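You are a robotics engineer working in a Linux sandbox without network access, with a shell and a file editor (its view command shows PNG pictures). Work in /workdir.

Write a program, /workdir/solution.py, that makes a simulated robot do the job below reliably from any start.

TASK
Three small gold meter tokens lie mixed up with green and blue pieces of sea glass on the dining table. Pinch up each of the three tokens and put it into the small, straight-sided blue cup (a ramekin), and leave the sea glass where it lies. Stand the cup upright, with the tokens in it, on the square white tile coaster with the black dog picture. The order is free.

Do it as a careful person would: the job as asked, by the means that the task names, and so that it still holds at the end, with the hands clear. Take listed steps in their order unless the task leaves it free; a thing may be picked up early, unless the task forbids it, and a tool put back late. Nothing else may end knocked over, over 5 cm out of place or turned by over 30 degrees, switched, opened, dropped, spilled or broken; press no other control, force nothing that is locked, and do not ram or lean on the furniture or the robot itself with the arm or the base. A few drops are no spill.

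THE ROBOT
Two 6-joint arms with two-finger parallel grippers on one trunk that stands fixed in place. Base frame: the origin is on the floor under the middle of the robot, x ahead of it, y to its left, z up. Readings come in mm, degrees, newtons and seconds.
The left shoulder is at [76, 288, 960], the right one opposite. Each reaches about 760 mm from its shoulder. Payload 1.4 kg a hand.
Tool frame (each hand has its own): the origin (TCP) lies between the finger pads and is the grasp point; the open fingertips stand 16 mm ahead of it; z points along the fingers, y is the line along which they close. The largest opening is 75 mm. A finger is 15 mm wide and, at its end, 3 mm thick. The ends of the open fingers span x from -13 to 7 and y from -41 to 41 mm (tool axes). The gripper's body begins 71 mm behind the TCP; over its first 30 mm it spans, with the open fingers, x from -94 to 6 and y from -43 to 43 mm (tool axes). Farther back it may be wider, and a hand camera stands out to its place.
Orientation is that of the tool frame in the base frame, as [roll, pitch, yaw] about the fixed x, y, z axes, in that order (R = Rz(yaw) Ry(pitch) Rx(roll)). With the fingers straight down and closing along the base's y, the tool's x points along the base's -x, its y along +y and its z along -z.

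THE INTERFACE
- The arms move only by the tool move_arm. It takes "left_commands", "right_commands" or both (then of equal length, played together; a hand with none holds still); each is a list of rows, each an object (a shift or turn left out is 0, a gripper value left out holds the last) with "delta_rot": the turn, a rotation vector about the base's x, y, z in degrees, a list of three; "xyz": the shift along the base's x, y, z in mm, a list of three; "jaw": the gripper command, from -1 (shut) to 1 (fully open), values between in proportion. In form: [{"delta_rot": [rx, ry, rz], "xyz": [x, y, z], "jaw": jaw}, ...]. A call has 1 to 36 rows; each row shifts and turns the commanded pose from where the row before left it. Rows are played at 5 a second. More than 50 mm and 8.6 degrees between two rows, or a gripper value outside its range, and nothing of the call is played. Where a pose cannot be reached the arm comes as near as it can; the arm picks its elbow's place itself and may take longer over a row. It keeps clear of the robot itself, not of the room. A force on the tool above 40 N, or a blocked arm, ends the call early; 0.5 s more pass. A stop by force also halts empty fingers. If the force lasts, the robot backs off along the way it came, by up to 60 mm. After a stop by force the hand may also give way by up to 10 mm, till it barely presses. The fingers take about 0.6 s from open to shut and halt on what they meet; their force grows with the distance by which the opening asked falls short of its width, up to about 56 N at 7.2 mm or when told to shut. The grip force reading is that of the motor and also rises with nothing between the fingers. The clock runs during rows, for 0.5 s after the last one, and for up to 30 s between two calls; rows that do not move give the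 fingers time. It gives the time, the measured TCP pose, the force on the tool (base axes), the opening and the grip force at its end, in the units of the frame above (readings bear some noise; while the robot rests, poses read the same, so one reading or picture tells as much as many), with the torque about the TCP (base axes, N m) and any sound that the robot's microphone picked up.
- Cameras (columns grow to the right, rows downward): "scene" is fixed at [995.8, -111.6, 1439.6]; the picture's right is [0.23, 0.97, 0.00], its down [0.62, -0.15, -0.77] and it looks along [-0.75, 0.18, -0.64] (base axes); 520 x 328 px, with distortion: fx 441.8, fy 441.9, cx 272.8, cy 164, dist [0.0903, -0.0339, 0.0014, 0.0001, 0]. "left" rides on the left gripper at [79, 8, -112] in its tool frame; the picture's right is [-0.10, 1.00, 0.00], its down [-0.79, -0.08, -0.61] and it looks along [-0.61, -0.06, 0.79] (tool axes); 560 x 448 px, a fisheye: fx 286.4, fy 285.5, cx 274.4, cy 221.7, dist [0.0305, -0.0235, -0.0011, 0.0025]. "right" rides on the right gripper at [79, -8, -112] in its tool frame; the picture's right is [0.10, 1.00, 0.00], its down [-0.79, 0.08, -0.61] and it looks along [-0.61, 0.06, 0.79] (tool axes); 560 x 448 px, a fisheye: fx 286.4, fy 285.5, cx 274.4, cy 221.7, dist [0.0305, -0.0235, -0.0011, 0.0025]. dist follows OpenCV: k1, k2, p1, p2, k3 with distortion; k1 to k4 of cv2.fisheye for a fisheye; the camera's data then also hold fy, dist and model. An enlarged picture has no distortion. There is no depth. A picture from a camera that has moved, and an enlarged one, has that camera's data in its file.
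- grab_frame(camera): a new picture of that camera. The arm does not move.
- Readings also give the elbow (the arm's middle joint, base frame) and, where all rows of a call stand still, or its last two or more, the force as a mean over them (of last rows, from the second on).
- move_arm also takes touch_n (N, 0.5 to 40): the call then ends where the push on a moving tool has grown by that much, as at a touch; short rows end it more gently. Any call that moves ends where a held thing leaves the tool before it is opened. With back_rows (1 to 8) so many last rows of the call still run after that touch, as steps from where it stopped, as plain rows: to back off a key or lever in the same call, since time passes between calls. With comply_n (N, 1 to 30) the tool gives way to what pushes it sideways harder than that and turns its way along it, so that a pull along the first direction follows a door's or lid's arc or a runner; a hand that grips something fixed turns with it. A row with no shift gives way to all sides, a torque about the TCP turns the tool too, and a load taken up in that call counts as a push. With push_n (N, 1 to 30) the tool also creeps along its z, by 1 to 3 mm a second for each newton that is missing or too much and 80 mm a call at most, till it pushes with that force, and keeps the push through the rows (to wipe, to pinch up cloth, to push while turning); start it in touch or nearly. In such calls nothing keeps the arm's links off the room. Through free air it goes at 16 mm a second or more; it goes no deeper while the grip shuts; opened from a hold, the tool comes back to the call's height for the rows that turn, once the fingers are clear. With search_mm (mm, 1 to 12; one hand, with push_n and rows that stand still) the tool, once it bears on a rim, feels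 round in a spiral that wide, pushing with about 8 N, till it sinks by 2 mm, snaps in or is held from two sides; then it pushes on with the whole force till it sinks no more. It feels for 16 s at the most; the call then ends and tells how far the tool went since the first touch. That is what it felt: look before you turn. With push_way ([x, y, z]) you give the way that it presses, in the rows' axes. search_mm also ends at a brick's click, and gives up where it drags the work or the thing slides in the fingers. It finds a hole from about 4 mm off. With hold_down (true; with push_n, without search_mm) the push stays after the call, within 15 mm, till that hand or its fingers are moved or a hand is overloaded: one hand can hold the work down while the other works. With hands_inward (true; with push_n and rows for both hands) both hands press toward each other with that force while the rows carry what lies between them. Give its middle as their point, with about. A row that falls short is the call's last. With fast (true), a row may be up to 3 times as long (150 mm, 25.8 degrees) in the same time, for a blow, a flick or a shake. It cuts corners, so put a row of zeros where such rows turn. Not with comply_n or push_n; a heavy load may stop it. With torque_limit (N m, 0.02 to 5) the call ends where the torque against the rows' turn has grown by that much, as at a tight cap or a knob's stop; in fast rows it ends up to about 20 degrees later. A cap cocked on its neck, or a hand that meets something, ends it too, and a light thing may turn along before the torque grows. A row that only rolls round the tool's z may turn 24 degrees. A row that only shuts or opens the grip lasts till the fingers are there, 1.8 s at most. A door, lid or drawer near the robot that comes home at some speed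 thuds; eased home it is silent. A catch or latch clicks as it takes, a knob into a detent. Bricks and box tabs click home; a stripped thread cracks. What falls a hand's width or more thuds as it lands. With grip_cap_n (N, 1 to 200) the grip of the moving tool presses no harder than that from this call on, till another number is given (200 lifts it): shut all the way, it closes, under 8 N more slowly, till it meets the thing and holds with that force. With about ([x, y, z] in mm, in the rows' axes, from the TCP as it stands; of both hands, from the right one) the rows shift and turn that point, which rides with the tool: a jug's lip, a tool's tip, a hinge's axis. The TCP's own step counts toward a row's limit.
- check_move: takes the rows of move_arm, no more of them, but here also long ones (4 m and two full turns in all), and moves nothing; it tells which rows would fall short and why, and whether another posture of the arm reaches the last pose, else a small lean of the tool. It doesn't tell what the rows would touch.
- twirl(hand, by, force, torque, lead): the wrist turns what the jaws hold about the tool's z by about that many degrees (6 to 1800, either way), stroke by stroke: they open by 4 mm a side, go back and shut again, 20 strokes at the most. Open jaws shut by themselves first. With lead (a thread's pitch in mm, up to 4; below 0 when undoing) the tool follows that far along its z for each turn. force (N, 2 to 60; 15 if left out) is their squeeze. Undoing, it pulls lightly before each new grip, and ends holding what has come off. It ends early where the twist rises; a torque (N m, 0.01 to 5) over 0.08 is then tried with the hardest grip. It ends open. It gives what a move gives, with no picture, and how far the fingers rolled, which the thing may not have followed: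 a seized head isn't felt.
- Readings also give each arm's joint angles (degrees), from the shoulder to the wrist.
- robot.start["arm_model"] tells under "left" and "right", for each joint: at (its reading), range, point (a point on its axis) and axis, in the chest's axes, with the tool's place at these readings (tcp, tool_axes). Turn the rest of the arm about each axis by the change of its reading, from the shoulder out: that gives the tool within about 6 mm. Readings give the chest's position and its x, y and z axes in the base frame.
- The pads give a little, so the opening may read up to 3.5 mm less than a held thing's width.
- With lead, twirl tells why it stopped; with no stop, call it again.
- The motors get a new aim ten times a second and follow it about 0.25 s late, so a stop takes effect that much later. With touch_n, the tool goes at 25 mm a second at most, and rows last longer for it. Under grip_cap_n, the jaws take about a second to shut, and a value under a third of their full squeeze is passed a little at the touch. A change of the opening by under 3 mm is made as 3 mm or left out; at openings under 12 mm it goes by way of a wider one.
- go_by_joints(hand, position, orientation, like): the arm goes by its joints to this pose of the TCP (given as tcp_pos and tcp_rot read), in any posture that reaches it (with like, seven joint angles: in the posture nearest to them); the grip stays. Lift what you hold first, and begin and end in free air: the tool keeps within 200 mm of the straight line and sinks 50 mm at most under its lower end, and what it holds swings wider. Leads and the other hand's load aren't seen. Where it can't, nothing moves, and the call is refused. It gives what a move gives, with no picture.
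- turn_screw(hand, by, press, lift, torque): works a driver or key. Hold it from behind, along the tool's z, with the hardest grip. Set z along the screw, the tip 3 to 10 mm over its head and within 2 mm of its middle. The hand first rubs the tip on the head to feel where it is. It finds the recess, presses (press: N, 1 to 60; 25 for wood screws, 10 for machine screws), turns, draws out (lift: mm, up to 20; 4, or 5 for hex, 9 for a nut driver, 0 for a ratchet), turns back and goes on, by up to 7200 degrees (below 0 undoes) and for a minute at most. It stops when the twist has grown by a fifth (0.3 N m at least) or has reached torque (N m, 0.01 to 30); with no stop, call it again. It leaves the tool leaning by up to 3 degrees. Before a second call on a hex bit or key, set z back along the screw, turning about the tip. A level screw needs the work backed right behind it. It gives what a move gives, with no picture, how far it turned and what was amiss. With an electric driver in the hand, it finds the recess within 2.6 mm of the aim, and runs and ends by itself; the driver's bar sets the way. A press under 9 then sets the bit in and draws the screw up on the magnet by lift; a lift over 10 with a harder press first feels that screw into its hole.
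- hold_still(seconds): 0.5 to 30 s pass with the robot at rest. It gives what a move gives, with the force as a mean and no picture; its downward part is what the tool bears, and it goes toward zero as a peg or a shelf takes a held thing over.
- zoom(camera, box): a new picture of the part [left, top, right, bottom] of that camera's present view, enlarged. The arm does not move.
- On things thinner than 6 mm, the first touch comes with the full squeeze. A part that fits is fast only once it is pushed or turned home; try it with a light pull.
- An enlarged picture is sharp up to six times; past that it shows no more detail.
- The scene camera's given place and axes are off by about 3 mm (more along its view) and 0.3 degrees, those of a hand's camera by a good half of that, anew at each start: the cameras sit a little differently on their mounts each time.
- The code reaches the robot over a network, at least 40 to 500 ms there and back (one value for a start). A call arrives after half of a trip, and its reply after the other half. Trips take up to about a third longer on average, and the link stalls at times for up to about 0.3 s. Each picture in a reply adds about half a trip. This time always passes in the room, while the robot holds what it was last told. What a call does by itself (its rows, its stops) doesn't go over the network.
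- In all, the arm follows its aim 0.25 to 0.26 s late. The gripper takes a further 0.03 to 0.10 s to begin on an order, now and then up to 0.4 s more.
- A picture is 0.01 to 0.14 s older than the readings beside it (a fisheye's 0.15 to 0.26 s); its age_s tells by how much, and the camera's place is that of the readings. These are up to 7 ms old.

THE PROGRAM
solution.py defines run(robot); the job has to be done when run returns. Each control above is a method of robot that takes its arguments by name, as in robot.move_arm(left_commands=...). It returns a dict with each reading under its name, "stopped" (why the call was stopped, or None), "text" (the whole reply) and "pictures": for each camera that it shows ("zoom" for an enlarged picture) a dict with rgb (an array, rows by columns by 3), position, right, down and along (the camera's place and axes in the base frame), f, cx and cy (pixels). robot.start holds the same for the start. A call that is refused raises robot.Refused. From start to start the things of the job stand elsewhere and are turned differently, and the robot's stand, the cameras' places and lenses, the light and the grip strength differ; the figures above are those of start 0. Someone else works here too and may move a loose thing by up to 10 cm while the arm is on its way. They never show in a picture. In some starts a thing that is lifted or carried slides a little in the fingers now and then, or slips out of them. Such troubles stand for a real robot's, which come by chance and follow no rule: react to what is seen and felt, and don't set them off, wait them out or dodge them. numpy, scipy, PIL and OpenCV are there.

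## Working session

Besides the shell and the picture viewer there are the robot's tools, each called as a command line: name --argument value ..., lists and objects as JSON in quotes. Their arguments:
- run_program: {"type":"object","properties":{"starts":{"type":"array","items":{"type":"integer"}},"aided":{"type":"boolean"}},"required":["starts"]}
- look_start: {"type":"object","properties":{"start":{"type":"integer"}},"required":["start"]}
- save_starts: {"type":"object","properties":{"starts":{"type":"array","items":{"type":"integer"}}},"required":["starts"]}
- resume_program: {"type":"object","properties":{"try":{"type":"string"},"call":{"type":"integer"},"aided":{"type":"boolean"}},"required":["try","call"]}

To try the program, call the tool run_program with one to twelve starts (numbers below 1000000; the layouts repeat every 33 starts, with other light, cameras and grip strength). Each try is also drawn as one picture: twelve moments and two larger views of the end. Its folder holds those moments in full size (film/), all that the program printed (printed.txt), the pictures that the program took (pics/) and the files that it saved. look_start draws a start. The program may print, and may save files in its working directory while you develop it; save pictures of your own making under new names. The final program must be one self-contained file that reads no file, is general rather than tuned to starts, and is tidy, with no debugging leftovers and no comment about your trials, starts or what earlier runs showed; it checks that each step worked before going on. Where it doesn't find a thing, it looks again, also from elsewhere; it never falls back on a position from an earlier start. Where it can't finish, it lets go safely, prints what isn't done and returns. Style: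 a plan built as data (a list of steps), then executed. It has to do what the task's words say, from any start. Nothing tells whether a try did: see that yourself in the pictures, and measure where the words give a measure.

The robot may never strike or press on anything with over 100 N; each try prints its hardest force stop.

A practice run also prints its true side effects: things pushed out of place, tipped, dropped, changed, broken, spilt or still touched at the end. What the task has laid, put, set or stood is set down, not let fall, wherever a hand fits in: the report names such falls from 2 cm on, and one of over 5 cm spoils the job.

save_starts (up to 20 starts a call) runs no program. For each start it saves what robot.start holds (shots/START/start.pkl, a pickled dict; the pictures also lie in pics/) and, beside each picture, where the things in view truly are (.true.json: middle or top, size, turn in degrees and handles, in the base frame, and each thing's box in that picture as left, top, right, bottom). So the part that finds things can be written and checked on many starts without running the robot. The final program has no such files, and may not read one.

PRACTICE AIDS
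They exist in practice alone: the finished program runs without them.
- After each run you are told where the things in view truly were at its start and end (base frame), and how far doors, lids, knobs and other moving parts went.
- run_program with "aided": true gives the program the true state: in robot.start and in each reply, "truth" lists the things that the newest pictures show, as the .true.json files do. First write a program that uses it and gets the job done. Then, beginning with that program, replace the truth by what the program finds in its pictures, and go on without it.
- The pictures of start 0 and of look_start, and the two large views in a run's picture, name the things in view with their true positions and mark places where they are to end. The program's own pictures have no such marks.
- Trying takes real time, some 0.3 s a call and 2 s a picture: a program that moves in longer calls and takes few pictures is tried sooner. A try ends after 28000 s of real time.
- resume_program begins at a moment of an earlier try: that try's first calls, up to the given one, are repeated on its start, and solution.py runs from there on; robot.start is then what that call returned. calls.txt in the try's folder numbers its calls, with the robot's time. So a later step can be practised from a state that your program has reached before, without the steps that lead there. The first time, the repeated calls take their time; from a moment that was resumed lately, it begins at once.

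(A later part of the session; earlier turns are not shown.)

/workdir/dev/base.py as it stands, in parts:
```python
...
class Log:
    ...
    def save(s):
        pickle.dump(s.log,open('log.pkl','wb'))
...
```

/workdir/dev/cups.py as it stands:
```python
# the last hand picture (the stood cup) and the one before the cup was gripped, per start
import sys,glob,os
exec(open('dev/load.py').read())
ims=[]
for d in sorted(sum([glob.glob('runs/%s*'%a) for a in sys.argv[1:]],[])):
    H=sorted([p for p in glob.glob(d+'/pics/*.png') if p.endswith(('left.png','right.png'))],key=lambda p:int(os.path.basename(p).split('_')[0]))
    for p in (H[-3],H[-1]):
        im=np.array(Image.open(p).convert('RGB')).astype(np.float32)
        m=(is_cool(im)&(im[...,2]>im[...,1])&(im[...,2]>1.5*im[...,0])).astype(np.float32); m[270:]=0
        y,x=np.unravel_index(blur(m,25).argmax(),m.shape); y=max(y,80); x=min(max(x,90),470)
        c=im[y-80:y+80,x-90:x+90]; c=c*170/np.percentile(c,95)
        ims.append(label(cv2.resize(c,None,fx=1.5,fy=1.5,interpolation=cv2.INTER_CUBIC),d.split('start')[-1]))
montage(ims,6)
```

View /tmp/v.png

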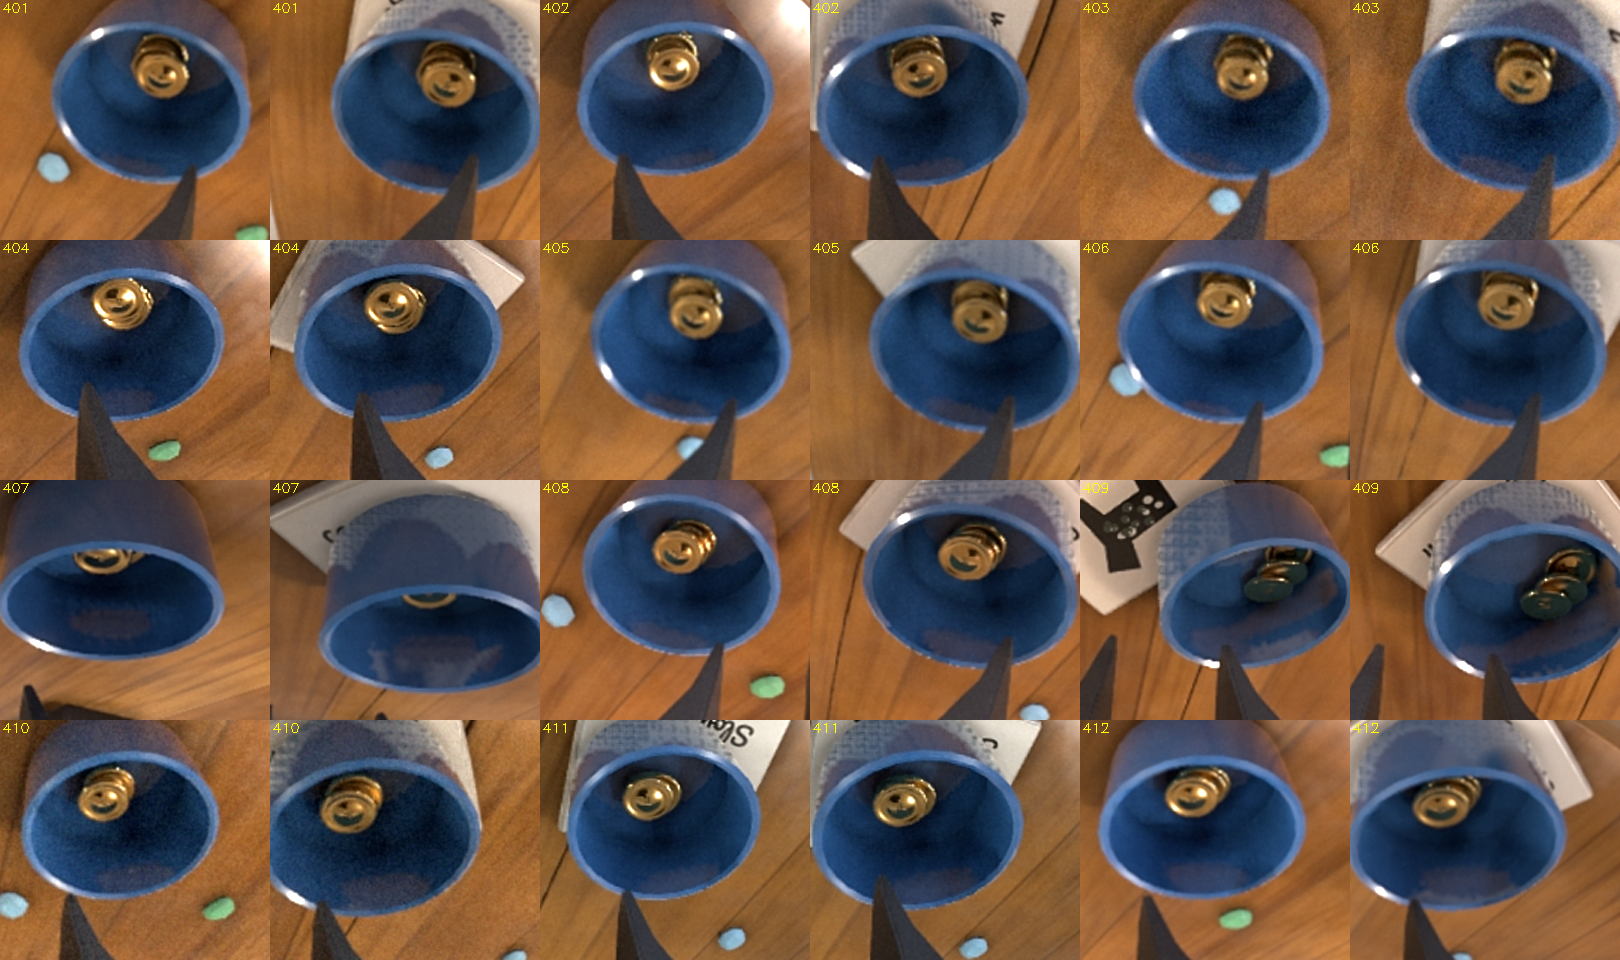

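View /workdir/runs/030_start409/film.png

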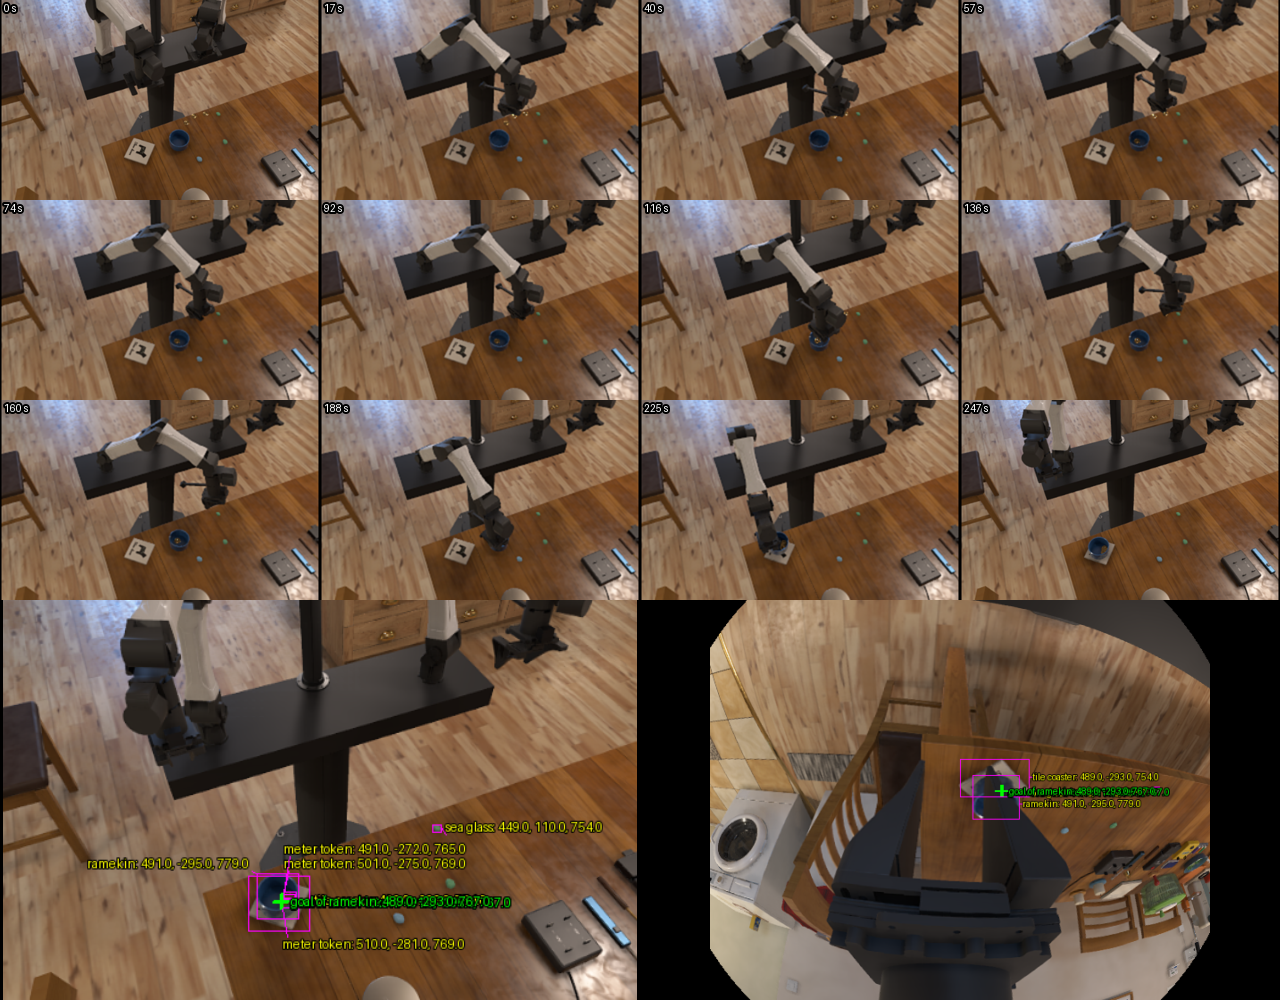

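```bash
cd /workdir && for r in 029_start376 029_start221 022_start212; do echo "--- $r"; n=$(grep -n "== stand_cup" runs/$r/notes.txt | head -1 | cut -d: -f1); sed -n "$((n-7)),$((n+16))p" runs/$r/notes.txt | grep -v " > \|align" | cut -c1-135; done
```

```text
--- 029_start376
161     tip [516.6, -167.5, 766.1] y15 l14.5 r-0.1 lag [3.1, 3.7, -3.2] F [-4.0, -0.0, 2.0] w 35.80 0.10 
162     tip [517.8, -167.3, 765.9] y15 l14.7 r0.0 lag [2.7, 2.8, 4.8] F [-3.0, 0.0, 0.0] w 7.20 43.50 
163     tip [513.4, -168.6, 767.1] y15 l13.7 r-0.1 lag [-1.4, 1.6, 6.0] F [-3.0, -0.0, -3.0] w 7.20 43.90 
164     tip [512.4, -169.5, 769.7] y15 l13.2 r-0.1 lag [-2.3, 0.7, -3.4] F [0.0, -0.0, -3.0] w 7.20 43.40 
165     tip [517.6, -167.7, 782.3] y15 l14.6 r-0.1 lag [-1.5, 1.2, -2.8] F [2.0, -0.0, -4.0] w 7.20 43.40 
166     tip [521.9, -167.2, 798.2] y15 l15.6 r-0.2 lag [-2.5, -0.4, 1.0] F [5.0, 2.0, -2.0] w 5.80 48.80 
166 == stand_cup right [485.0, -293.0, 758.0]
167     tip [474.9, -330.4, 799.4] y-5 l14.8 r-0.3 lag [-49.8, -163.7, -9.7] F [7.0, 0.0, -3.0] w 5.80 48.80 
168    find_coaster co[484.0, -295.0]@48
169     tip [470.8, -334.1, 797.1] y-5 l14.7 r0.2 lag [-5.8, -7.4, -10.6] F [6.0, -0.0, -2.0] w 5.80 48.70 
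170     tip [471.0, -334.5, 797.0] y-5 l14.8 r-0.1 lag [-3.8, 0.8, -8.5] F [1.0, 1.0, -2.0] w 5.80 48.50 
171     tip [474.5, -334.2, 797.1] y-5 l15.5 r0.1 lag [-2.7, 1.1, -8.3] F [1.0, -0.0, -2.0] w 5.80 48.90 
172     tip [478.5, -334.0, 795.1] y-5 l16.6 r0.1 lag [-1.1, 1.1, -10.3] F [-1.0, 0.0, 0.0] w 5.80 48.40 
173     tip [479.6, -334.8, 789.9] y-5 l16.9 r0.1 lag [1.1, 0.2, -3.5] F [-0.0, 1.0, 2.0] w 5.80 48.50 
174     tip [479.9, -334.6, 787.1] y-5 l16.5 r0.1 lag [1.5, 0.4, 5.7] F [-4.0, -0.0, 5.0] w 5.80 48.50 
175     tip [480.0, -334.3, 786.8] y-5 l16.5 r0.1 lag [7.6, 0.1, 14.3] F [-4.0, 0.0, 7.0] w 5.80 47.80 
176     tip [480.4, -334.9, 788.1] y-5 l16.6 r0.0 lag [8.0, -0.4, 21.7] F [0.0, 1.0, 0.0] w 35.80 0.00 
177     tip [474.5, -334.1, 780.9] y-5 l15.1 r0.0 lag [2.5, 0.3, 14.5] F [-3.0, 0.0, -0.0] w 35.80 0.00 
--- 029_start221
216     tip [431.7, -51.7, 768.9] y35 l14.9 r-0.2 lag [0.7, 2.8, -0.5] F [-2.0, -2.0, 1.0] w 35.60 0.10 
217     tip [432.4, -51.5, 768.3] y35 l15.0 r-0.2 lag [-0.4, 2.3, 5.0] F [-5.0, -3.0, 1.0] w 6.20 47.40 
218     tip [428.9, -55.5, 771.2] y35 l13.6 r-0.2 lag [-3.5, -1.4, 7.9] F [4.0, 2.0, -2.0] w 6.10 47.10 
219     tip [428.5, -54.6, 772.9] y35 l13.7 r-0.5 lag [-4.0, -0.5, -2.4] F [0.0, 1.0, -4.0] w 6.10 47.50 
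220     tip [434.2, -51.1, 787.2] y35 l15.2 r-0.4 lag [-1.8, -1.0, -0.1] F [2.0, 1.0, -4.0] w 6.10 47.50 
221     tip [432.5, -51.5, 795.6] y35 l15.3 r-0.4 lag [-7.1, -4.2, -3.8] F [2.0, 0.0, -3.0] w 6.10 47.20 
221 == stand_cup right [496.0, -145.0, 758.0]
222     tip [502.4, -180.1, 811.2] y15 l17.0 r0.1 lag [63.6, -133.4, 2.0] F [-3.0, 0.0, -0.0] w 0.00 22.00 stopped in row 9 (right hand
222 !!!! the right arm was stopped in row 9 (right hand): the held thing left the tool; the commanded pose is now the measured one
222 == let_go
223     tip [502.5, -180.1, 811.4] y15 l17.0 r0.1 lag [0.1, 0.0, 0.2] F [-0.0, 0.0, -0.0] w 36.00 0.10 
224     tip [499.6, -180.8, 811.6] y15 l16.3 r-0.0 lag [-2.6, -0.6, 0.4] F [4.0, 2.0, -2.0] w 36.00 0.00 
225     tip [502.5, -180.0, 817.3] y15 l16.7 r0.3 lag [0.2, 0.1, -0.5] F [5.0, 2.0, -1.0] w 36.00 0.10 
225 == survey
226     tip [230.7, -398.3, 983.9] y0 l9.4 r-0.1 lag [-272.4, -219.0, 159.4] F [1.0, 2.0, -2.0] w 36.00 0.00 
231    find_coaster co[498.0, -146.0]@60
231    find_cup [473.0, -124.0, 750.0]
231    find_cup [480.0, -121.0, 758.0]
231    find_tokens ()
231 == grip_cup right [498.0, -146.0, 758.0]
--- 022_start212
150     tip [511.7, -39.4, 764.8] y5 l20.1 r0.1 lag [0.8, 1.1, 5.1] F [-1.0, -0.0, 0.0] w 5.20 52.60 
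151     tip [510.0, -41.6, 766.2] y5 l19.5 r-0.1 lag [-0.7, -1.0, 6.5] F [2.0, 3.0, -2.0] w 5.20 53.40 
152     tip [504.0, -43.4, 767.9] y5 l18.3 r-0.9 lag [-6.3, -2.5, -3.7] F [0.0, 0.0, -3.0] w 5.20 53.20 
153     tip [509.8, -40.8, 777.6] y5 l19.4 r-0.3 lag [-2.4, -2.2, -6.1] F [6.0, 3.0, -4.0] w 5.20 52.70 
154     tip [512.4, -39.9, 787.8] y5 l20.1 r-0.0 lag [-7.1, -5.0, -7.8] F [1.0, 1.0, -4.0] w 5.20 53.00 
155     tip [511.8, -39.6, 796.4] y5 l20.0 r-0.1 lag [-9.3, -5.9, -11.2] F [0.0, 1.0, -4.0] w 5.20 53.30 
155 == stand_cup right [496.0, -214.0, 758.0]
156     tip [509.2, -156.4, 811.1] y5 l21.9 r1.1 lag [-11.8, -123.5, -5.7] F [1.0, -0.0, -1.0] w 0.00 31.30 stopped in row 7 (right han
156 !!!! the right arm was stopped in row 7 (right hand): the held thing left the tool; the commanded pose is now the measured one
156 == let_go
157     tip [509.1, -156.3, 811.1] y5 l21.9 r1.1 lag [-0.1, 0.1, 0.0] F [-0.0, 0.0, -1.0] w 36.00 0.00 
158     tip [507.0, -157.0, 812.6] y5 l21.2 r0.9 lag [-2.0, -0.5, 1.5] F [-1.0, -0.0, -2.0] w 36.00 0.00 
159     tip [507.7, -157.0, 814.3] y5 l21.4 r1.1 lag [-1.3, -0.6, -3.7] F [1.0, 2.0, -2.0] w 36.00 0.00 
160     tip [509.4, -155.4, 819.3] y5 l21.9 r1.1 lag [-1.7, 0.4, -4.0] F [1.0, 1.0, -2.0] w 36.00 0.10 
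160 == survey
161     tip [230.0, -399.7, 982.7] y0 l9.3 r0.1 lag [-278.5, -244.1, 155.7] F [0.0, 1.0, -2.0] w 36.00 0.10 
166    find_coaster co[496.0, -214.0]@39
166    find_cup [510.0, -83.0, 750.0]
166    find_tokens ()
166 == grip_cup right [496.0, -214.0, 758.0]
```

run_program --starts '[413,414,415,416,417,418,419,420,421,422,423,424]' --aided false

```text
start 413: the program ran to its end; ended at 275 s after 214 calls; force stops 0; side effects: none; picture: runs/031_start413/film.png
truly, at the start (base frame, mm): meter token middle [515.0, 32.0, 751.0], turned -54.0 degrees; ramekin middle [516.0, -46.0, 771.0], turned -12.0 degrees; meter token middle [416.0, -75.0, 751.0], turned -12.0 degrees; meter token middle [476.0, 34.0, 751.0], turned 12.0 degrees; tile coaster middle [480.0, -224.0, 754.0], turned 129.0 degrees; sea glass middle [449.0, 110.0, 754.0], turned 180.0 degrees; sea glass middle [621.0, -80.0, 754.0], turned 180.0 degrees
truly, at the end (base frame, mm): meter token middle [477.0, -226.0, 771.0], turned -11.0 degrees; ramekin middle [478.0, -227.0, 779.0], turned -7.0 degrees; meter token middle [473.0, -231.0, 768.0], turned 16.0 degrees; tile coaster middle [480.0, -224.0, 754.0], turned 129.0 degrees; sea glass middle [449.0, 110.0, 754.0], turned 180.0 degrees
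truly, parts that move: back charger bay slides from 0 (shut) to 0 (open) mm: -0 at the start, -0 to -0 on the way, -0 at the end; front charger bay slides from 0 (shut) to 0 (open) mm: -0 at the start, -0 to -0 on the way, -0 at the end
The tokens are in the cup, which stands on the coaster.

start 414: the program ran to its end; ended at 213 s after 160 calls; force stops 0; side effects: none; picture: runs/031_start414/film.png
truly, at the start (base frame, mm): meter token middle [318.0, 26.0, 751.0], turned 31.0 degrees; ramekin middle [380.0, -104.0, 771.0], turned -18.0 degrees; meter token middle [436.0, 122.0, 751.0], turned 28.0 degrees; meter token middle [473.0, 30.0, 751.0], turned -154.0 degrees; tile coaster middle [402.0, -271.0, 754.0], turned -118.0 degrees; sea glass middle [349.0, 160.0, 754.0], turned 180.0 degrees; sea glass middle [491.0, 110.0, 754.0], turned 180.0 degrees; sea glass middle [521.0, -30.0, 754.0], turned 180.0 degrees; candle lid middle [700.0, -150.0, 852.0], turned 180.0 degrees; back charger bay middle [688.0, 225.0, 786.0], slid to -0.0 (shut 0.0, open 0.0); battery charger middle [680.0, 242.0, 765.0], turned -180.0 degrees; jar candle middle [700.0, -150.0, 800.0], turned 180.0 degrees; front charger bay middle [688.0, 267.0, 786.0], slid to -0.0 (shut 0.0, open 0.0)
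truly, at the end (base frame, mm): meter token middle [396.0, -272.0, 765.0], turned -1.0 degrees; ramekin middle [404.0, -271.0, 779.0], turned -44.0 degrees; meter token middle [405.0, -268.0, 768.0], turned -18.0 degrees; meter token middle [406.0, -270.0, 771.0], turned -178.0 degrees; tile coaster middle [402.0, -271.0, 754.0], turned -118.0 degrees; sea glass middle [349.0, 160.0, 754.0], turned 180.0 degrees
truly, parts that move: back charger bay slides from 0 (shut) to 0 (open) mm: -0 at the start, -0 to -0 on the way, -0 at the end; front charger bay slides from 0 (shut) to 0 (open) mm: -0 at the start, -0 to -0 on the way, -0 at the end; remote control battery flap turns from 0 (shut) to 125 (open) degrees: -0 at the start, -0 to -0 on the way, -0 at the end; remote control channel up button slides from 0 (shut) to 2 (open) mm: -0 at the start, -0 to -0 on the way, -0 at the end; lighter switch slides from 0 (shut) to 10 (open) mm: 0 at the start, 0 to 0 on the way, 0 at the end
The tokens are in the cup, which stands on the coaster.

start 415: the program ran to its end; ended at 189 s after 162 calls; force stops 0; side effects: none; picture: runs/031_start415/film.png
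truly, at the start (base frame, mm): meter token middle [419.0, 72.0, 751.0], turned 169.0 degrees; ramekin middle [501.0, -18.0, 771.0], turned -78.0 degrees; meter token middle [530.0, 153.0, 751.0], turned 128.0 degrees; meter token middle [595.0, 165.0, 751.0], turned -85.0 degrees; tile coaster middle [457.0, -174.0, 754.0], turned 53.0 degrees; sea glass middle [449.0, 160.0, 754.0], turned 180.0 degrees; sea glass middle [591.0, 110.0, 754.0], turned 180.0 degrees; sea glass middle [621.0, -30.0, 754.0], turned 180.0 degrees
truly, at the end (base frame, mm): meter token middle [455.0, -179.0, 765.0], turned -172.0 degrees; ramekin middle [453.0, -176.0, 779.0], turned -71.0 degrees; meter token middle [455.0, -178.0, 768.0], turned 112.0 degrees; meter token middle [452.0, -179.0, 771.0], turned -102.0 degrees; tile coaster middle [457.0, -174.0, 754.0], turned 53.0 degrees; sea glass middle [449.0, 160.0, 754.0], turned 180.0 degrees
truly, parts that move: back charger bay slides from 0 (shut) to 0 (open) mm: -0 at the start, -0 to -0 on the way, -0 at the end; front charger bay slides from 0 (shut) to 0 (open) mm: -0 at the start, -0 to -0 on the way, -0 at the end; remote control battery flap turns from 0 (shut) to 125 (open) degrees: -0 at the start, -0 to -0 on the way, -0 at the end; lighter switch slides from 0 (shut) to 10 (open) mm: 0 at the start, 0 to 0 on the way, 0 at the end; remote control channel up button slides from 0 (shut) to 2 (open) mm: -0 at the start, -0 to -0 on the way, -0 at the end
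The tokens are in the cup, which stands on the coaster.

start 416: the program ran to its end; ended at 200 s after 163 calls; force stops 0; side effects: none; picture: runs/031_start416/film.png
truly, at the start (base frame, mm): meter token middle [449.0, 44.0, 751.0], turned 174.0 degrees; ramekin middle [465.0, -67.0, 771.0], turned 81.0 degrees; meter token middle [561.0, -55.0, 751.0], turned 120.0 degrees; meter token middle [509.0, 83.0, 751.0], turned 42.0 degrees; tile coaster middle [474.0, -322.0, 754.0], turned -32.0 degrees; sea glass middle [449.0, 110.0, 754.0], turned -180.0 degrees; sea glass middle [621.0, -80.0, 754.0], turned -180.0 degrees; sea glass middle [591.0, 61.0, 754.0], turned -180.0 degrees
truly, at the end (base frame, mm): meter token middle [471.0, -322.0, 765.0], turned 146.0 degrees; ramekin middle [474.0, -322.0, 779.0], turned 47.0 degrees; meter token middle [471.0, -321.0, 771.0], turned 74.0 degrees; meter token middle [474.0, -323.0, 768.0], turned -4.0 degrees; tile coaster middle [474.0, -322.0, 754.0], turned -32.0 degrees; sea glass middle [449.0, 110.0, 754.0], turned -180.0 degrees
truly, parts that move: back charger bay slides from 0 (shut) to 0 (open) mm: -0 at the start, -0 to -0 on the way, -0 at the end; front charger bay slides from 0 (shut) to 0 (open) mm: -0 at the start, -0 to -0 on the way, -0 at the end; remote control battery flap turns from 0 (shut) to 125 (open) degrees: -0 at the start, -0 to -0 on the way, -0 at the end; lighter switch slides from 0 (shut) to 10 (open) mm: 0 at the start, 0 to 0 on the way, 0 at the end
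The tokens are in the cup, which stands on the coaster.

start 417: the program ran to its end; ended at 258 s after 222 calls; force stops 0; side effects: none; picture: runs/031_start417/film.png
truly, at the start (base frame, mm): meter token middle [411.0, -56.0, 751.0], turned 114.0 degrees; ramekin middle [517.0, -8.0, 771.0], turned 171.0 degrees; meter token middle [413.0, 52.0, 751.0], turned 124.0 degrees; meter token middle [549.0, 83.0, 751.0], turned -102.0 degrees; tile coaster middle [486.0, -163.0, 754.0], turned 164.0 degrees; sea glass middle [449.0, 160.0, 754.0], turned 180.0 degrees; sea glass middle [591.0, 110.0, 754.0], turned 180.0 degrees
truly, at the end (base frame, mm): ramekin middle [482.0, -166.0, 779.0], turned 176.0 degrees; meter token middle [476.0, -171.0, 768.0], turned 137.0 degrees; meter token middle [481.0, -165.0, 771.0], turned -104.0 degrees; tile coaster middle [486.0, -163.0, 754.0], turned 164.0 degrees; sea glass middle [449.0, 160.0, 754.0], turned 180.0 degrees
truly, parts that move: back charger bay slides from 0 (shut) to 0 (open) mm: -0 at the start, -0 to -0 on the way, -0 at the end; front charger bay slides from 0 (shut) to 0 (open) mm: -0 at the start, -0 to -0 on the way, -0 at the end; remote control battery flap turns from 0 (shut) to 125 (open) degrees: -0 at the start, -0 to -0 on the way, -0 at the end; lighter switch slides from 0 (shut) to 10 (open) mm: 0 at the start, 0 to 0 on the way, 0 at the end
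The tokens are in the cup, which stands on the coaster.

start 418: the program ran to its end; ended at 317 s after 209 calls; force stops 0; side effects: none; picture: runs/031_start418/film.png
truly, at the start (base frame, mm): meter token middle [414.0, 25.0, 751.0], turned 60.0 degrees; ramekin middle [530.0, -40.0, 771.0], turned 180.0 degrees; meter token middle [453.0, -32.0, 751.0], turned 117.0 degrees; meter token middle [542.0, 39.0, 751.0], turned -4.0 degrees; tile coaster middle [476.0, -172.0, 754.0], turned 130.0 degrees; sea glass middle [449.0, 110.0, 754.0], turned 180.0 degrees; sea glass middle [591.0, 60.0, 754.0], turned 180.0 degrees; sea glass middle [621.0, -80.0, 754.0], turned 180.0 degrees
truly, at the end (base frame, mm): ramekin middle [479.0, -176.0, 779.0], turned -180.0 degrees; meter token middle [481.0, -177.0, 768.0], turned 135.0 degrees; meter token middle [482.0, -180.0, 771.0], turned 0.0 degrees; tile coaster middle [476.0, -172.0, 754.0], turned 130.0 degrees; sea glass middle [449.0, 110.0, 754.0], turned 180.0 degrees
truly, parts that move: back charger bay slides from 0 (shut) to 0 (open) mm: -0 at the start, -0 to -0 on the way, -0 at the end; front charger bay slides from 0 (shut) to 0 (open) mm: -0 at the start, -0 to -0 on the way, -0 at the end; remote control battery flap turns from 0 (shut) to 125 (open) degrees: -0 at the start, -0 to -0 on the way, -0 at the end; lighter switch slides from 0 (shut) to 10 (open) mm: 0 at the start, 0 to 0 on the way, 0 at the end
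The tokens are in the cup, which stands on the coaster.

start 419: the program ran to its end; ended at 226 s after 195 calls; force stops 0; side effects: none; picture: runs/031_start419/film.png
truly, at the start (base frame, mm): meter token middle [566.0, -34.0, 751.0], turned -69.0 degrees; ramekin middle [423.0, -17.0, 771.0], turned -139.0 degrees; meter token middle [409.0, 78.0, 751.0], turned -61.0 degrees; meter token middle [371.0, 42.0, 751.0], turned -157.0 degrees; tile coaster middle [501.0, -148.0, 754.0], turned -29.0 degrees; sea glass middle [310.0, 42.0, 754.0], turned -135.0 degrees; sea glass middle [445.0, 107.0, 754.0], turned -135.0 degrees; sea glass middle [566.0, 29.0, 754.0], turned -135.0 degrees; back charger bay middle [504.0, 328.0, 786.0], slid to -0.0 (shut 0.0, open 0.0); front charger bay middle [474.0, 357.0, 786.0], slid to -0.0 (shut 0.0, open 0.0); battery charger middle [486.0, 334.0, 765.0], turned -135.0 degrees; arc lighter middle [448.0, 448.0, 757.0], turned -45.0 degrees; lighter switch middle [433.0, 433.0, 767.0], slid to 0.0 (shut 0.0, open 10.0); remote control battery flap middle [248.0, 461.0, 768.0], turned to -0.0 degrees (shut 0.0, open 125.0); candle snuffer middle [387.0, 472.0, 766.0], turned -45.0 degrees
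truly, at the end (base frame, mm): meter token middle [514.0, -153.0, 769.0], turned -83.0 degrees; ramekin middle [501.0, -151.0, 779.0], turned -145.0 degrees; meter token middle [494.0, -140.0, 765.0], turned -53.0 degrees; meter token middle [501.0, -151.0, 768.0], turned -161.0 degrees; tile coaster middle [501.0, -148.0, 754.0], turned -29.0 degrees; remote control battery flap middle [248.0, 461.0, 768.0], turned to -0.0 degrees (shut 0.0, open 125.0); remote control channel up button middle [317.0, 504.0, 772.0], slid to -0.0 (shut 0.0, open 2.0); remote control channel down button middle [292.0, 530.0, 772.0], slid to -0.0 (shut 0.0, open 2.0); remote control middle [299.0, 511.0, 760.0], turned -45.0 degrees; candle snuffer middle [387.0, 472.0, 766.0], turned -45.0 degrees; remote control power button middle [343.0, 555.0, 772.0], slid to -0.0 (shut 0.0, open 2.0); lighter switch middle [433.0, 433.0, 767.0], slid to 0.0 (shut 0.0, open 10.0); arc lighter middle [448.0, 448.0, 757.0], turned -45.0 degrees; front charger bay middle [474.0, 357.0, 786.0], slid to -0.0 (shut 0.0, open 0.0); battery charger middle [486.0, 334.0, 765.0], turned -135.0 degrees; back charger bay middle [504.0, 328.0, 786.0], slid to -0.0 (shut 0.0, open 0.0)
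truly, parts that move: back charger bay slides from 0 (shut) to 0 (open) mm: -0 at the start, -0 to -0 on the way, -0 at the end; front charger bay slides from 0 (shut) to 0 (open) mm: -0 at the start, -0 to -0 on the way, -0 at the end; lighter switch slides from 0 (shut) to 10 (open) mm: 0 at the start, 0 to 0 on the way, 0 at the end; remote control battery flap turns from 0 (shut) to 125 (open) degrees: -0 at the start, -0 to -0 on the way, -0 at the end; remote control channel up button slides from 0 (shut) to 2 (open) mm: -0 at the start, -0 to -0 on the way, -0 at the end; remote control channel down button slides from 0 (shut) to 2 (open) mm: -0 at the start, -0 to -0 on the way, -0 at the end; remote control power button slides from 0 (shut) to 2 (open) mm: -0 at the start, -0 to -0 on the way, -0 at the end; battery tester test button slides from 0 (shut) to 2 (open) mm: -0 at the start, -0 to -0 on the way, -0 at the end
The tokens are in the cup, which stands on the coaster.

start 420: the program ran to its end; ended at 275 s after 213 calls; force stops 0; side effects: none; picture: runs/031_start420/film.png
truly, at the start (base frame, mm): meter token middle [388.0, -91.0, 751.0], turned 30.0 degrees; ramekin middle [479.0, -18.0, 771.0], turned -171.0 degrees; meter token middle [422.0, 68.0, 751.0], turned 84.0 degrees; meter token middle [596.0, 95.0, 751.0], turned -72.0 degrees; tile coaster middle [447.0, -280.0, 754.0], turned -66.0 degrees; sea glass middle [399.0, 110.0, 754.0], turned 180.0 degrees; sea glass middle [541.0, 60.0, 754.0], turned 180.0 degrees; sea glass middle [571.0, -80.0, 754.0], turned 180.0 degrees
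truly, at the end (base frame, mm): meter token middle [444.0, -282.0, 765.0], turned 14.0 degrees; ramekin middle [447.0, -282.0, 779.0], turned 172.0 degrees; meter token middle [443.0, -283.0, 768.0], turned 53.0 degrees; meter token middle [447.0, -280.0, 771.0], turned -87.0 degrees; tile coaster middle [447.0, -280.0, 754.0], turned -66.0 degrees; sea glass middle [399.0, 110.0, 754.0], turned 180.0 degrees
truly, parts that move: back charger bay slides from 0 (shut) to 0 (open) mm: -0 at the start, -0 to -0 on the way, -0 at the end; front charger bay slides from 0 (shut) to 0 (open) mm: -0 at the start, -0 to -0 on the way, -0 at the end; lighter switch slides from 0 (shut) to 10 (open) mm: 0 at the start, 0 to 0 on the way, 0 at the end
The tokens are in the cup, which stands on the coaster.

start 421: the program ran to its end; ended at 227 s after 174 calls; force stops 0; side effects: none; picture: runs/031_start421/film.png
truly, at the start (base frame, mm): meter token middle [315.0, 99.0, 751.0], turned 0.0 degrees; ramekin middle [436.0, -36.0, 771.0], turned -160.0 degrees; meter token middle [452.0, 67.0, 751.0], turned -70.0 degrees; meter token middle [390.0, 57.0, 751.0], turned 93.0 degrees; tile coaster middle [370.0, -266.0, 754.0], turned 59.0 degrees; sea glass middle [349.0, 160.0, 754.0], turned 180.0 degrees; sea glass middle [491.0, 110.0, 754.0], turned 180.0 degrees; sea glass middle [521.0, -30.0, 754.0], turned 180.0 degrees; candle lid middle [700.0, -150.0, 852.0], turned 180.0 degrees; jar candle middle [700.0, -150.0, 800.0], turned 180.0 degrees; back charger bay middle [688.0, 225.0, 786.0], slid to -0.0 (shut 0.0, open 0.0); battery charger middle [680.0, 242.0, 765.0], turned -180.0 degrees
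truly, at the end (base frame, mm): meter token middle [365.0, -269.0, 768.0], turned -1.0 degrees; ramekin middle [374.0, -264.0, 779.0], turned 179.0 degrees; meter token middle [372.0, -252.0, 769.0], turned -92.0 degrees; tile coaster middle [370.0, -266.0, 754.0], turned 59.0 degrees; sea glass middle [349.0, 160.0, 754.0], turned 180.0 degrees
truly, parts that move: back charger bay slides from 0 (shut) to 0 (open) mm: -0 at the start, -0 to -0 on the way, -0 at the end; remote control battery flap turns from 0 (shut) to 125 (open) degrees: -0 at the start, -0 to -0 on the way, -0 at the end; front charger bay slides from 0 (shut) to 0 (open) mm: -0 at the start, -0 to -0 on the way, -0 at the end; lighter switch slides from 0 (shut) to 10 (open) mm: 0 at the start, 0 to 0 on the way, 0 at the end
The tokens are in the cup, which stands on the coaster.

start 422: the program ran to its end; ended at 232 s after 193 calls; force stops 0; side effects: none; picture: runs/031_start422/film.png
truly, at the start (base frame, mm): meter token middle [410.0, 57.0, 751.0], turned -166.0 degrees; ramekin middle [461.0, -15.0, 771.0], turned 92.0 degrees; meter token middle [387.0, -63.0, 751.0], turned 179.0 degrees; meter token middle [480.0, 81.0, 751.0], turned -8.0 degrees; tile coaster middle [425.0, -242.0, 754.0], turned -176.0 degrees; sea glass middle [399.0, 110.0, 754.0], turned 180.0 degrees; sea glass middle [541.0, 60.0, 754.0], turned 180.0 degrees; sea glass middle [571.0, -80.0, 754.0], turned 180.0 degrees
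truly, at the end (base frame, mm): meter token middle [423.0, -245.0, 768.0], turned 176.0 degrees; ramekin middle [425.0, -241.0, 779.0], turned 75.0 degrees; meter token middle [423.0, -246.0, 765.0], turned 162.0 degrees; meter token middle [425.0, -240.0, 771.0], turned -16.0 degrees; tile coaster middle [425.0, -242.0, 754.0], turned -176.0 degrees; sea glass middle [399.0, 110.0, 754.0], turned 180.0 degrees
truly, parts that move: remote control battery flap turns from 0 (shut) to 125 (open) degrees: -0 at the start, -0 to -0 on the way, -0 at the end; back charger bay slides from 0 (shut) to 0 (open) mm: -0 at the start, -0 to -0 on the way, -0 at the end; front charger bay slides from 0 (shut) to 0 (open) mm: -0 at the start, -0 to -0 on the way, -0 at the end; lighter switch slides from 0 (shut) to 10 (open) mm: 0 at the start, 0 to 0 on the way, 0 at the end
The tokens are in the cup, which stands on the coaster.

start 423: the program ran to its end; ended at 280 s after 207 calls; force stops 0; side effects: none; picture: runs/031_start423/film.png
truly, at the start (base frame, mm): meter token middle [379.0, 40.0, 751.0], turned -174.0 degrees; ramekin middle [482.0, -24.0, 771.0], turned -179.0 degrees; meter token middle [423.0, 85.0, 751.0], turned -34.0 degrees; meter token middle [459.0, 68.0, 751.0], turned -76.0 degrees; tile coaster middle [406.0, -268.0, 754.0], turned 148.0 degrees; sea glass middle [399.0, 160.0, 754.0], turned 180.0 degrees; sea glass middle [541.0, 110.0, 754.0], turned 180.0 degrees; sea glass middle [571.0, -30.0, 754.0], turned 180.0 degrees
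truly, at the end (base frame, mm): meter token middle [406.0, -276.0, 765.0], turned 158.0 degrees; ramekin middle [410.0, -272.0, 779.0], turned 163.0 degrees; meter token middle [408.0, -270.0, 768.0], turned -54.0 degrees; meter token middle [409.0, -269.0, 771.0], turned -105.0 degrees; tile coaster middle [406.0, -268.0, 754.0], turned 148.0 degrees; sea glass middle [399.0, 160.0, 754.0], turned 180.0 degrees
truly, parts that move: back charger bay slides from 0 (shut) to 0 (open) mm: -0 at the start, -0 to -0 on the way, -0 at the end; front charger bay slides from 0 (shut) to 0 (open) mm: -0 at the start, -0 to -0 on the way, -0 at the end; lighter switch slides from 0 (shut) to 10 (open) mm: 0 at the start, 0 to 0 on the way, 0 at the end
The tokens are in the cup, which stands on the coaster.

start 424: the program ran to its end; ended at 200 s after 167 calls; force stops 0; side effects: none; picture: runs/031_start424/film.png
truly, at the start (base frame, mm): meter token middle [378.0, -84.0, 751.0], turned 54.0 degrees; ramekin middle [472.0, -49.0, 771.0], turned -154.0 degrees; meter token middle [386.0, -38.0, 751.0], turned -133.0 degrees; meter token middle [561.0, 115.0, 751.0], turned 98.0 degrees; tile coaster middle [442.0, -281.0, 754.0], turned 137.0 degrees; sea glass middle [399.0, 110.0, 754.0], turned 180.0 degrees; sea glass middle [571.0, -80.0, 754.0], turned 180.0 degrees; sea glass middle [541.0, 60.0, 754.0], turned 180.0 degrees
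truly, at the end (base frame, mm): meter token middle [434.0, -282.0, 765.0], turned 29.0 degrees; ramekin middle [442.0, -280.0, 779.0], turned 178.0 degrees; meter token middle [441.0, -282.0, 768.0], turned 153.0 degrees; meter token middle [445.0, -277.0, 771.0], turned 50.0 degrees; tile coaster middle [442.0, -281.0, 754.0], turned 137.0 degrees; sea glass middle [399.0, 110.0, 754.0], turned 180.0 degrees
truly, parts that move: back charger bay slides from 0 (shut) to 0 (open) mm: -0 at the start, -0 to -0 on the way, -0 at the end; front charger bay slides from 0 (shut) to 0 (open) mm: -0 at the start, -0 to -0 on the way, -0 at the end; remote control battery flap turns from 0 (shut) to 125 (open) degrees: -0 at the start, -0 to -0 on the way, -0 at the end; lighter switch slides from 0 (shut) to 10 (open) mm: 0 at the start, 0 to 0 on the way, 0 at the end; remote control channel up button slides from 0 (shut) to 2 (open) mm: -0 at the start, -0 to -0 on the way, -0 at the end
The tokens are in the cup, which stands on the coaster.
```

```bash
cd /workdir; cmp solution.py dev/final_030.py && cmp solution.py runs/031_start424/solution.py && echo same; grep -nE "open\(|pickle|truth|development" solution.py; python dev/cups.py 031; python -c "
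from PIL import Image
i=Image.open('/tmp/v.png'); i.resize((i.width*3//4,i.height*3//4)).save('/tmp/v.png')"
```

```text
same
485:        self.error = np.zeros(6)    # the turn about the TCP and the shift from reading to truth
```

View /tmp/v.png

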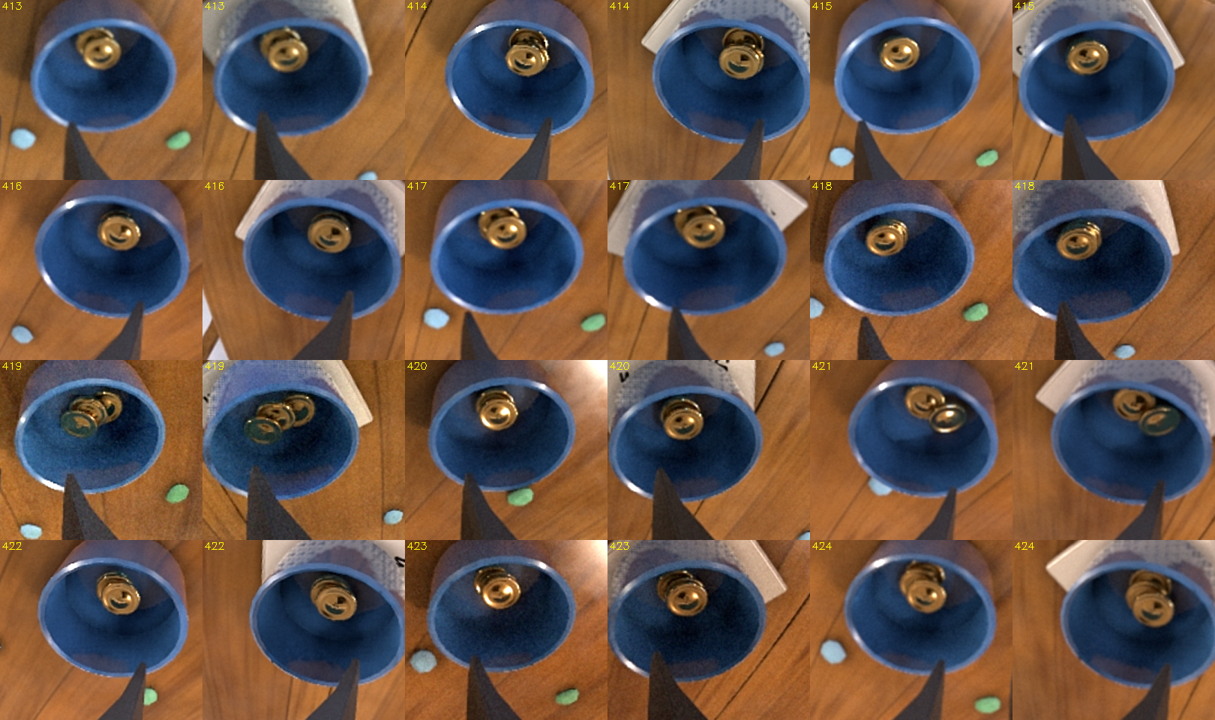

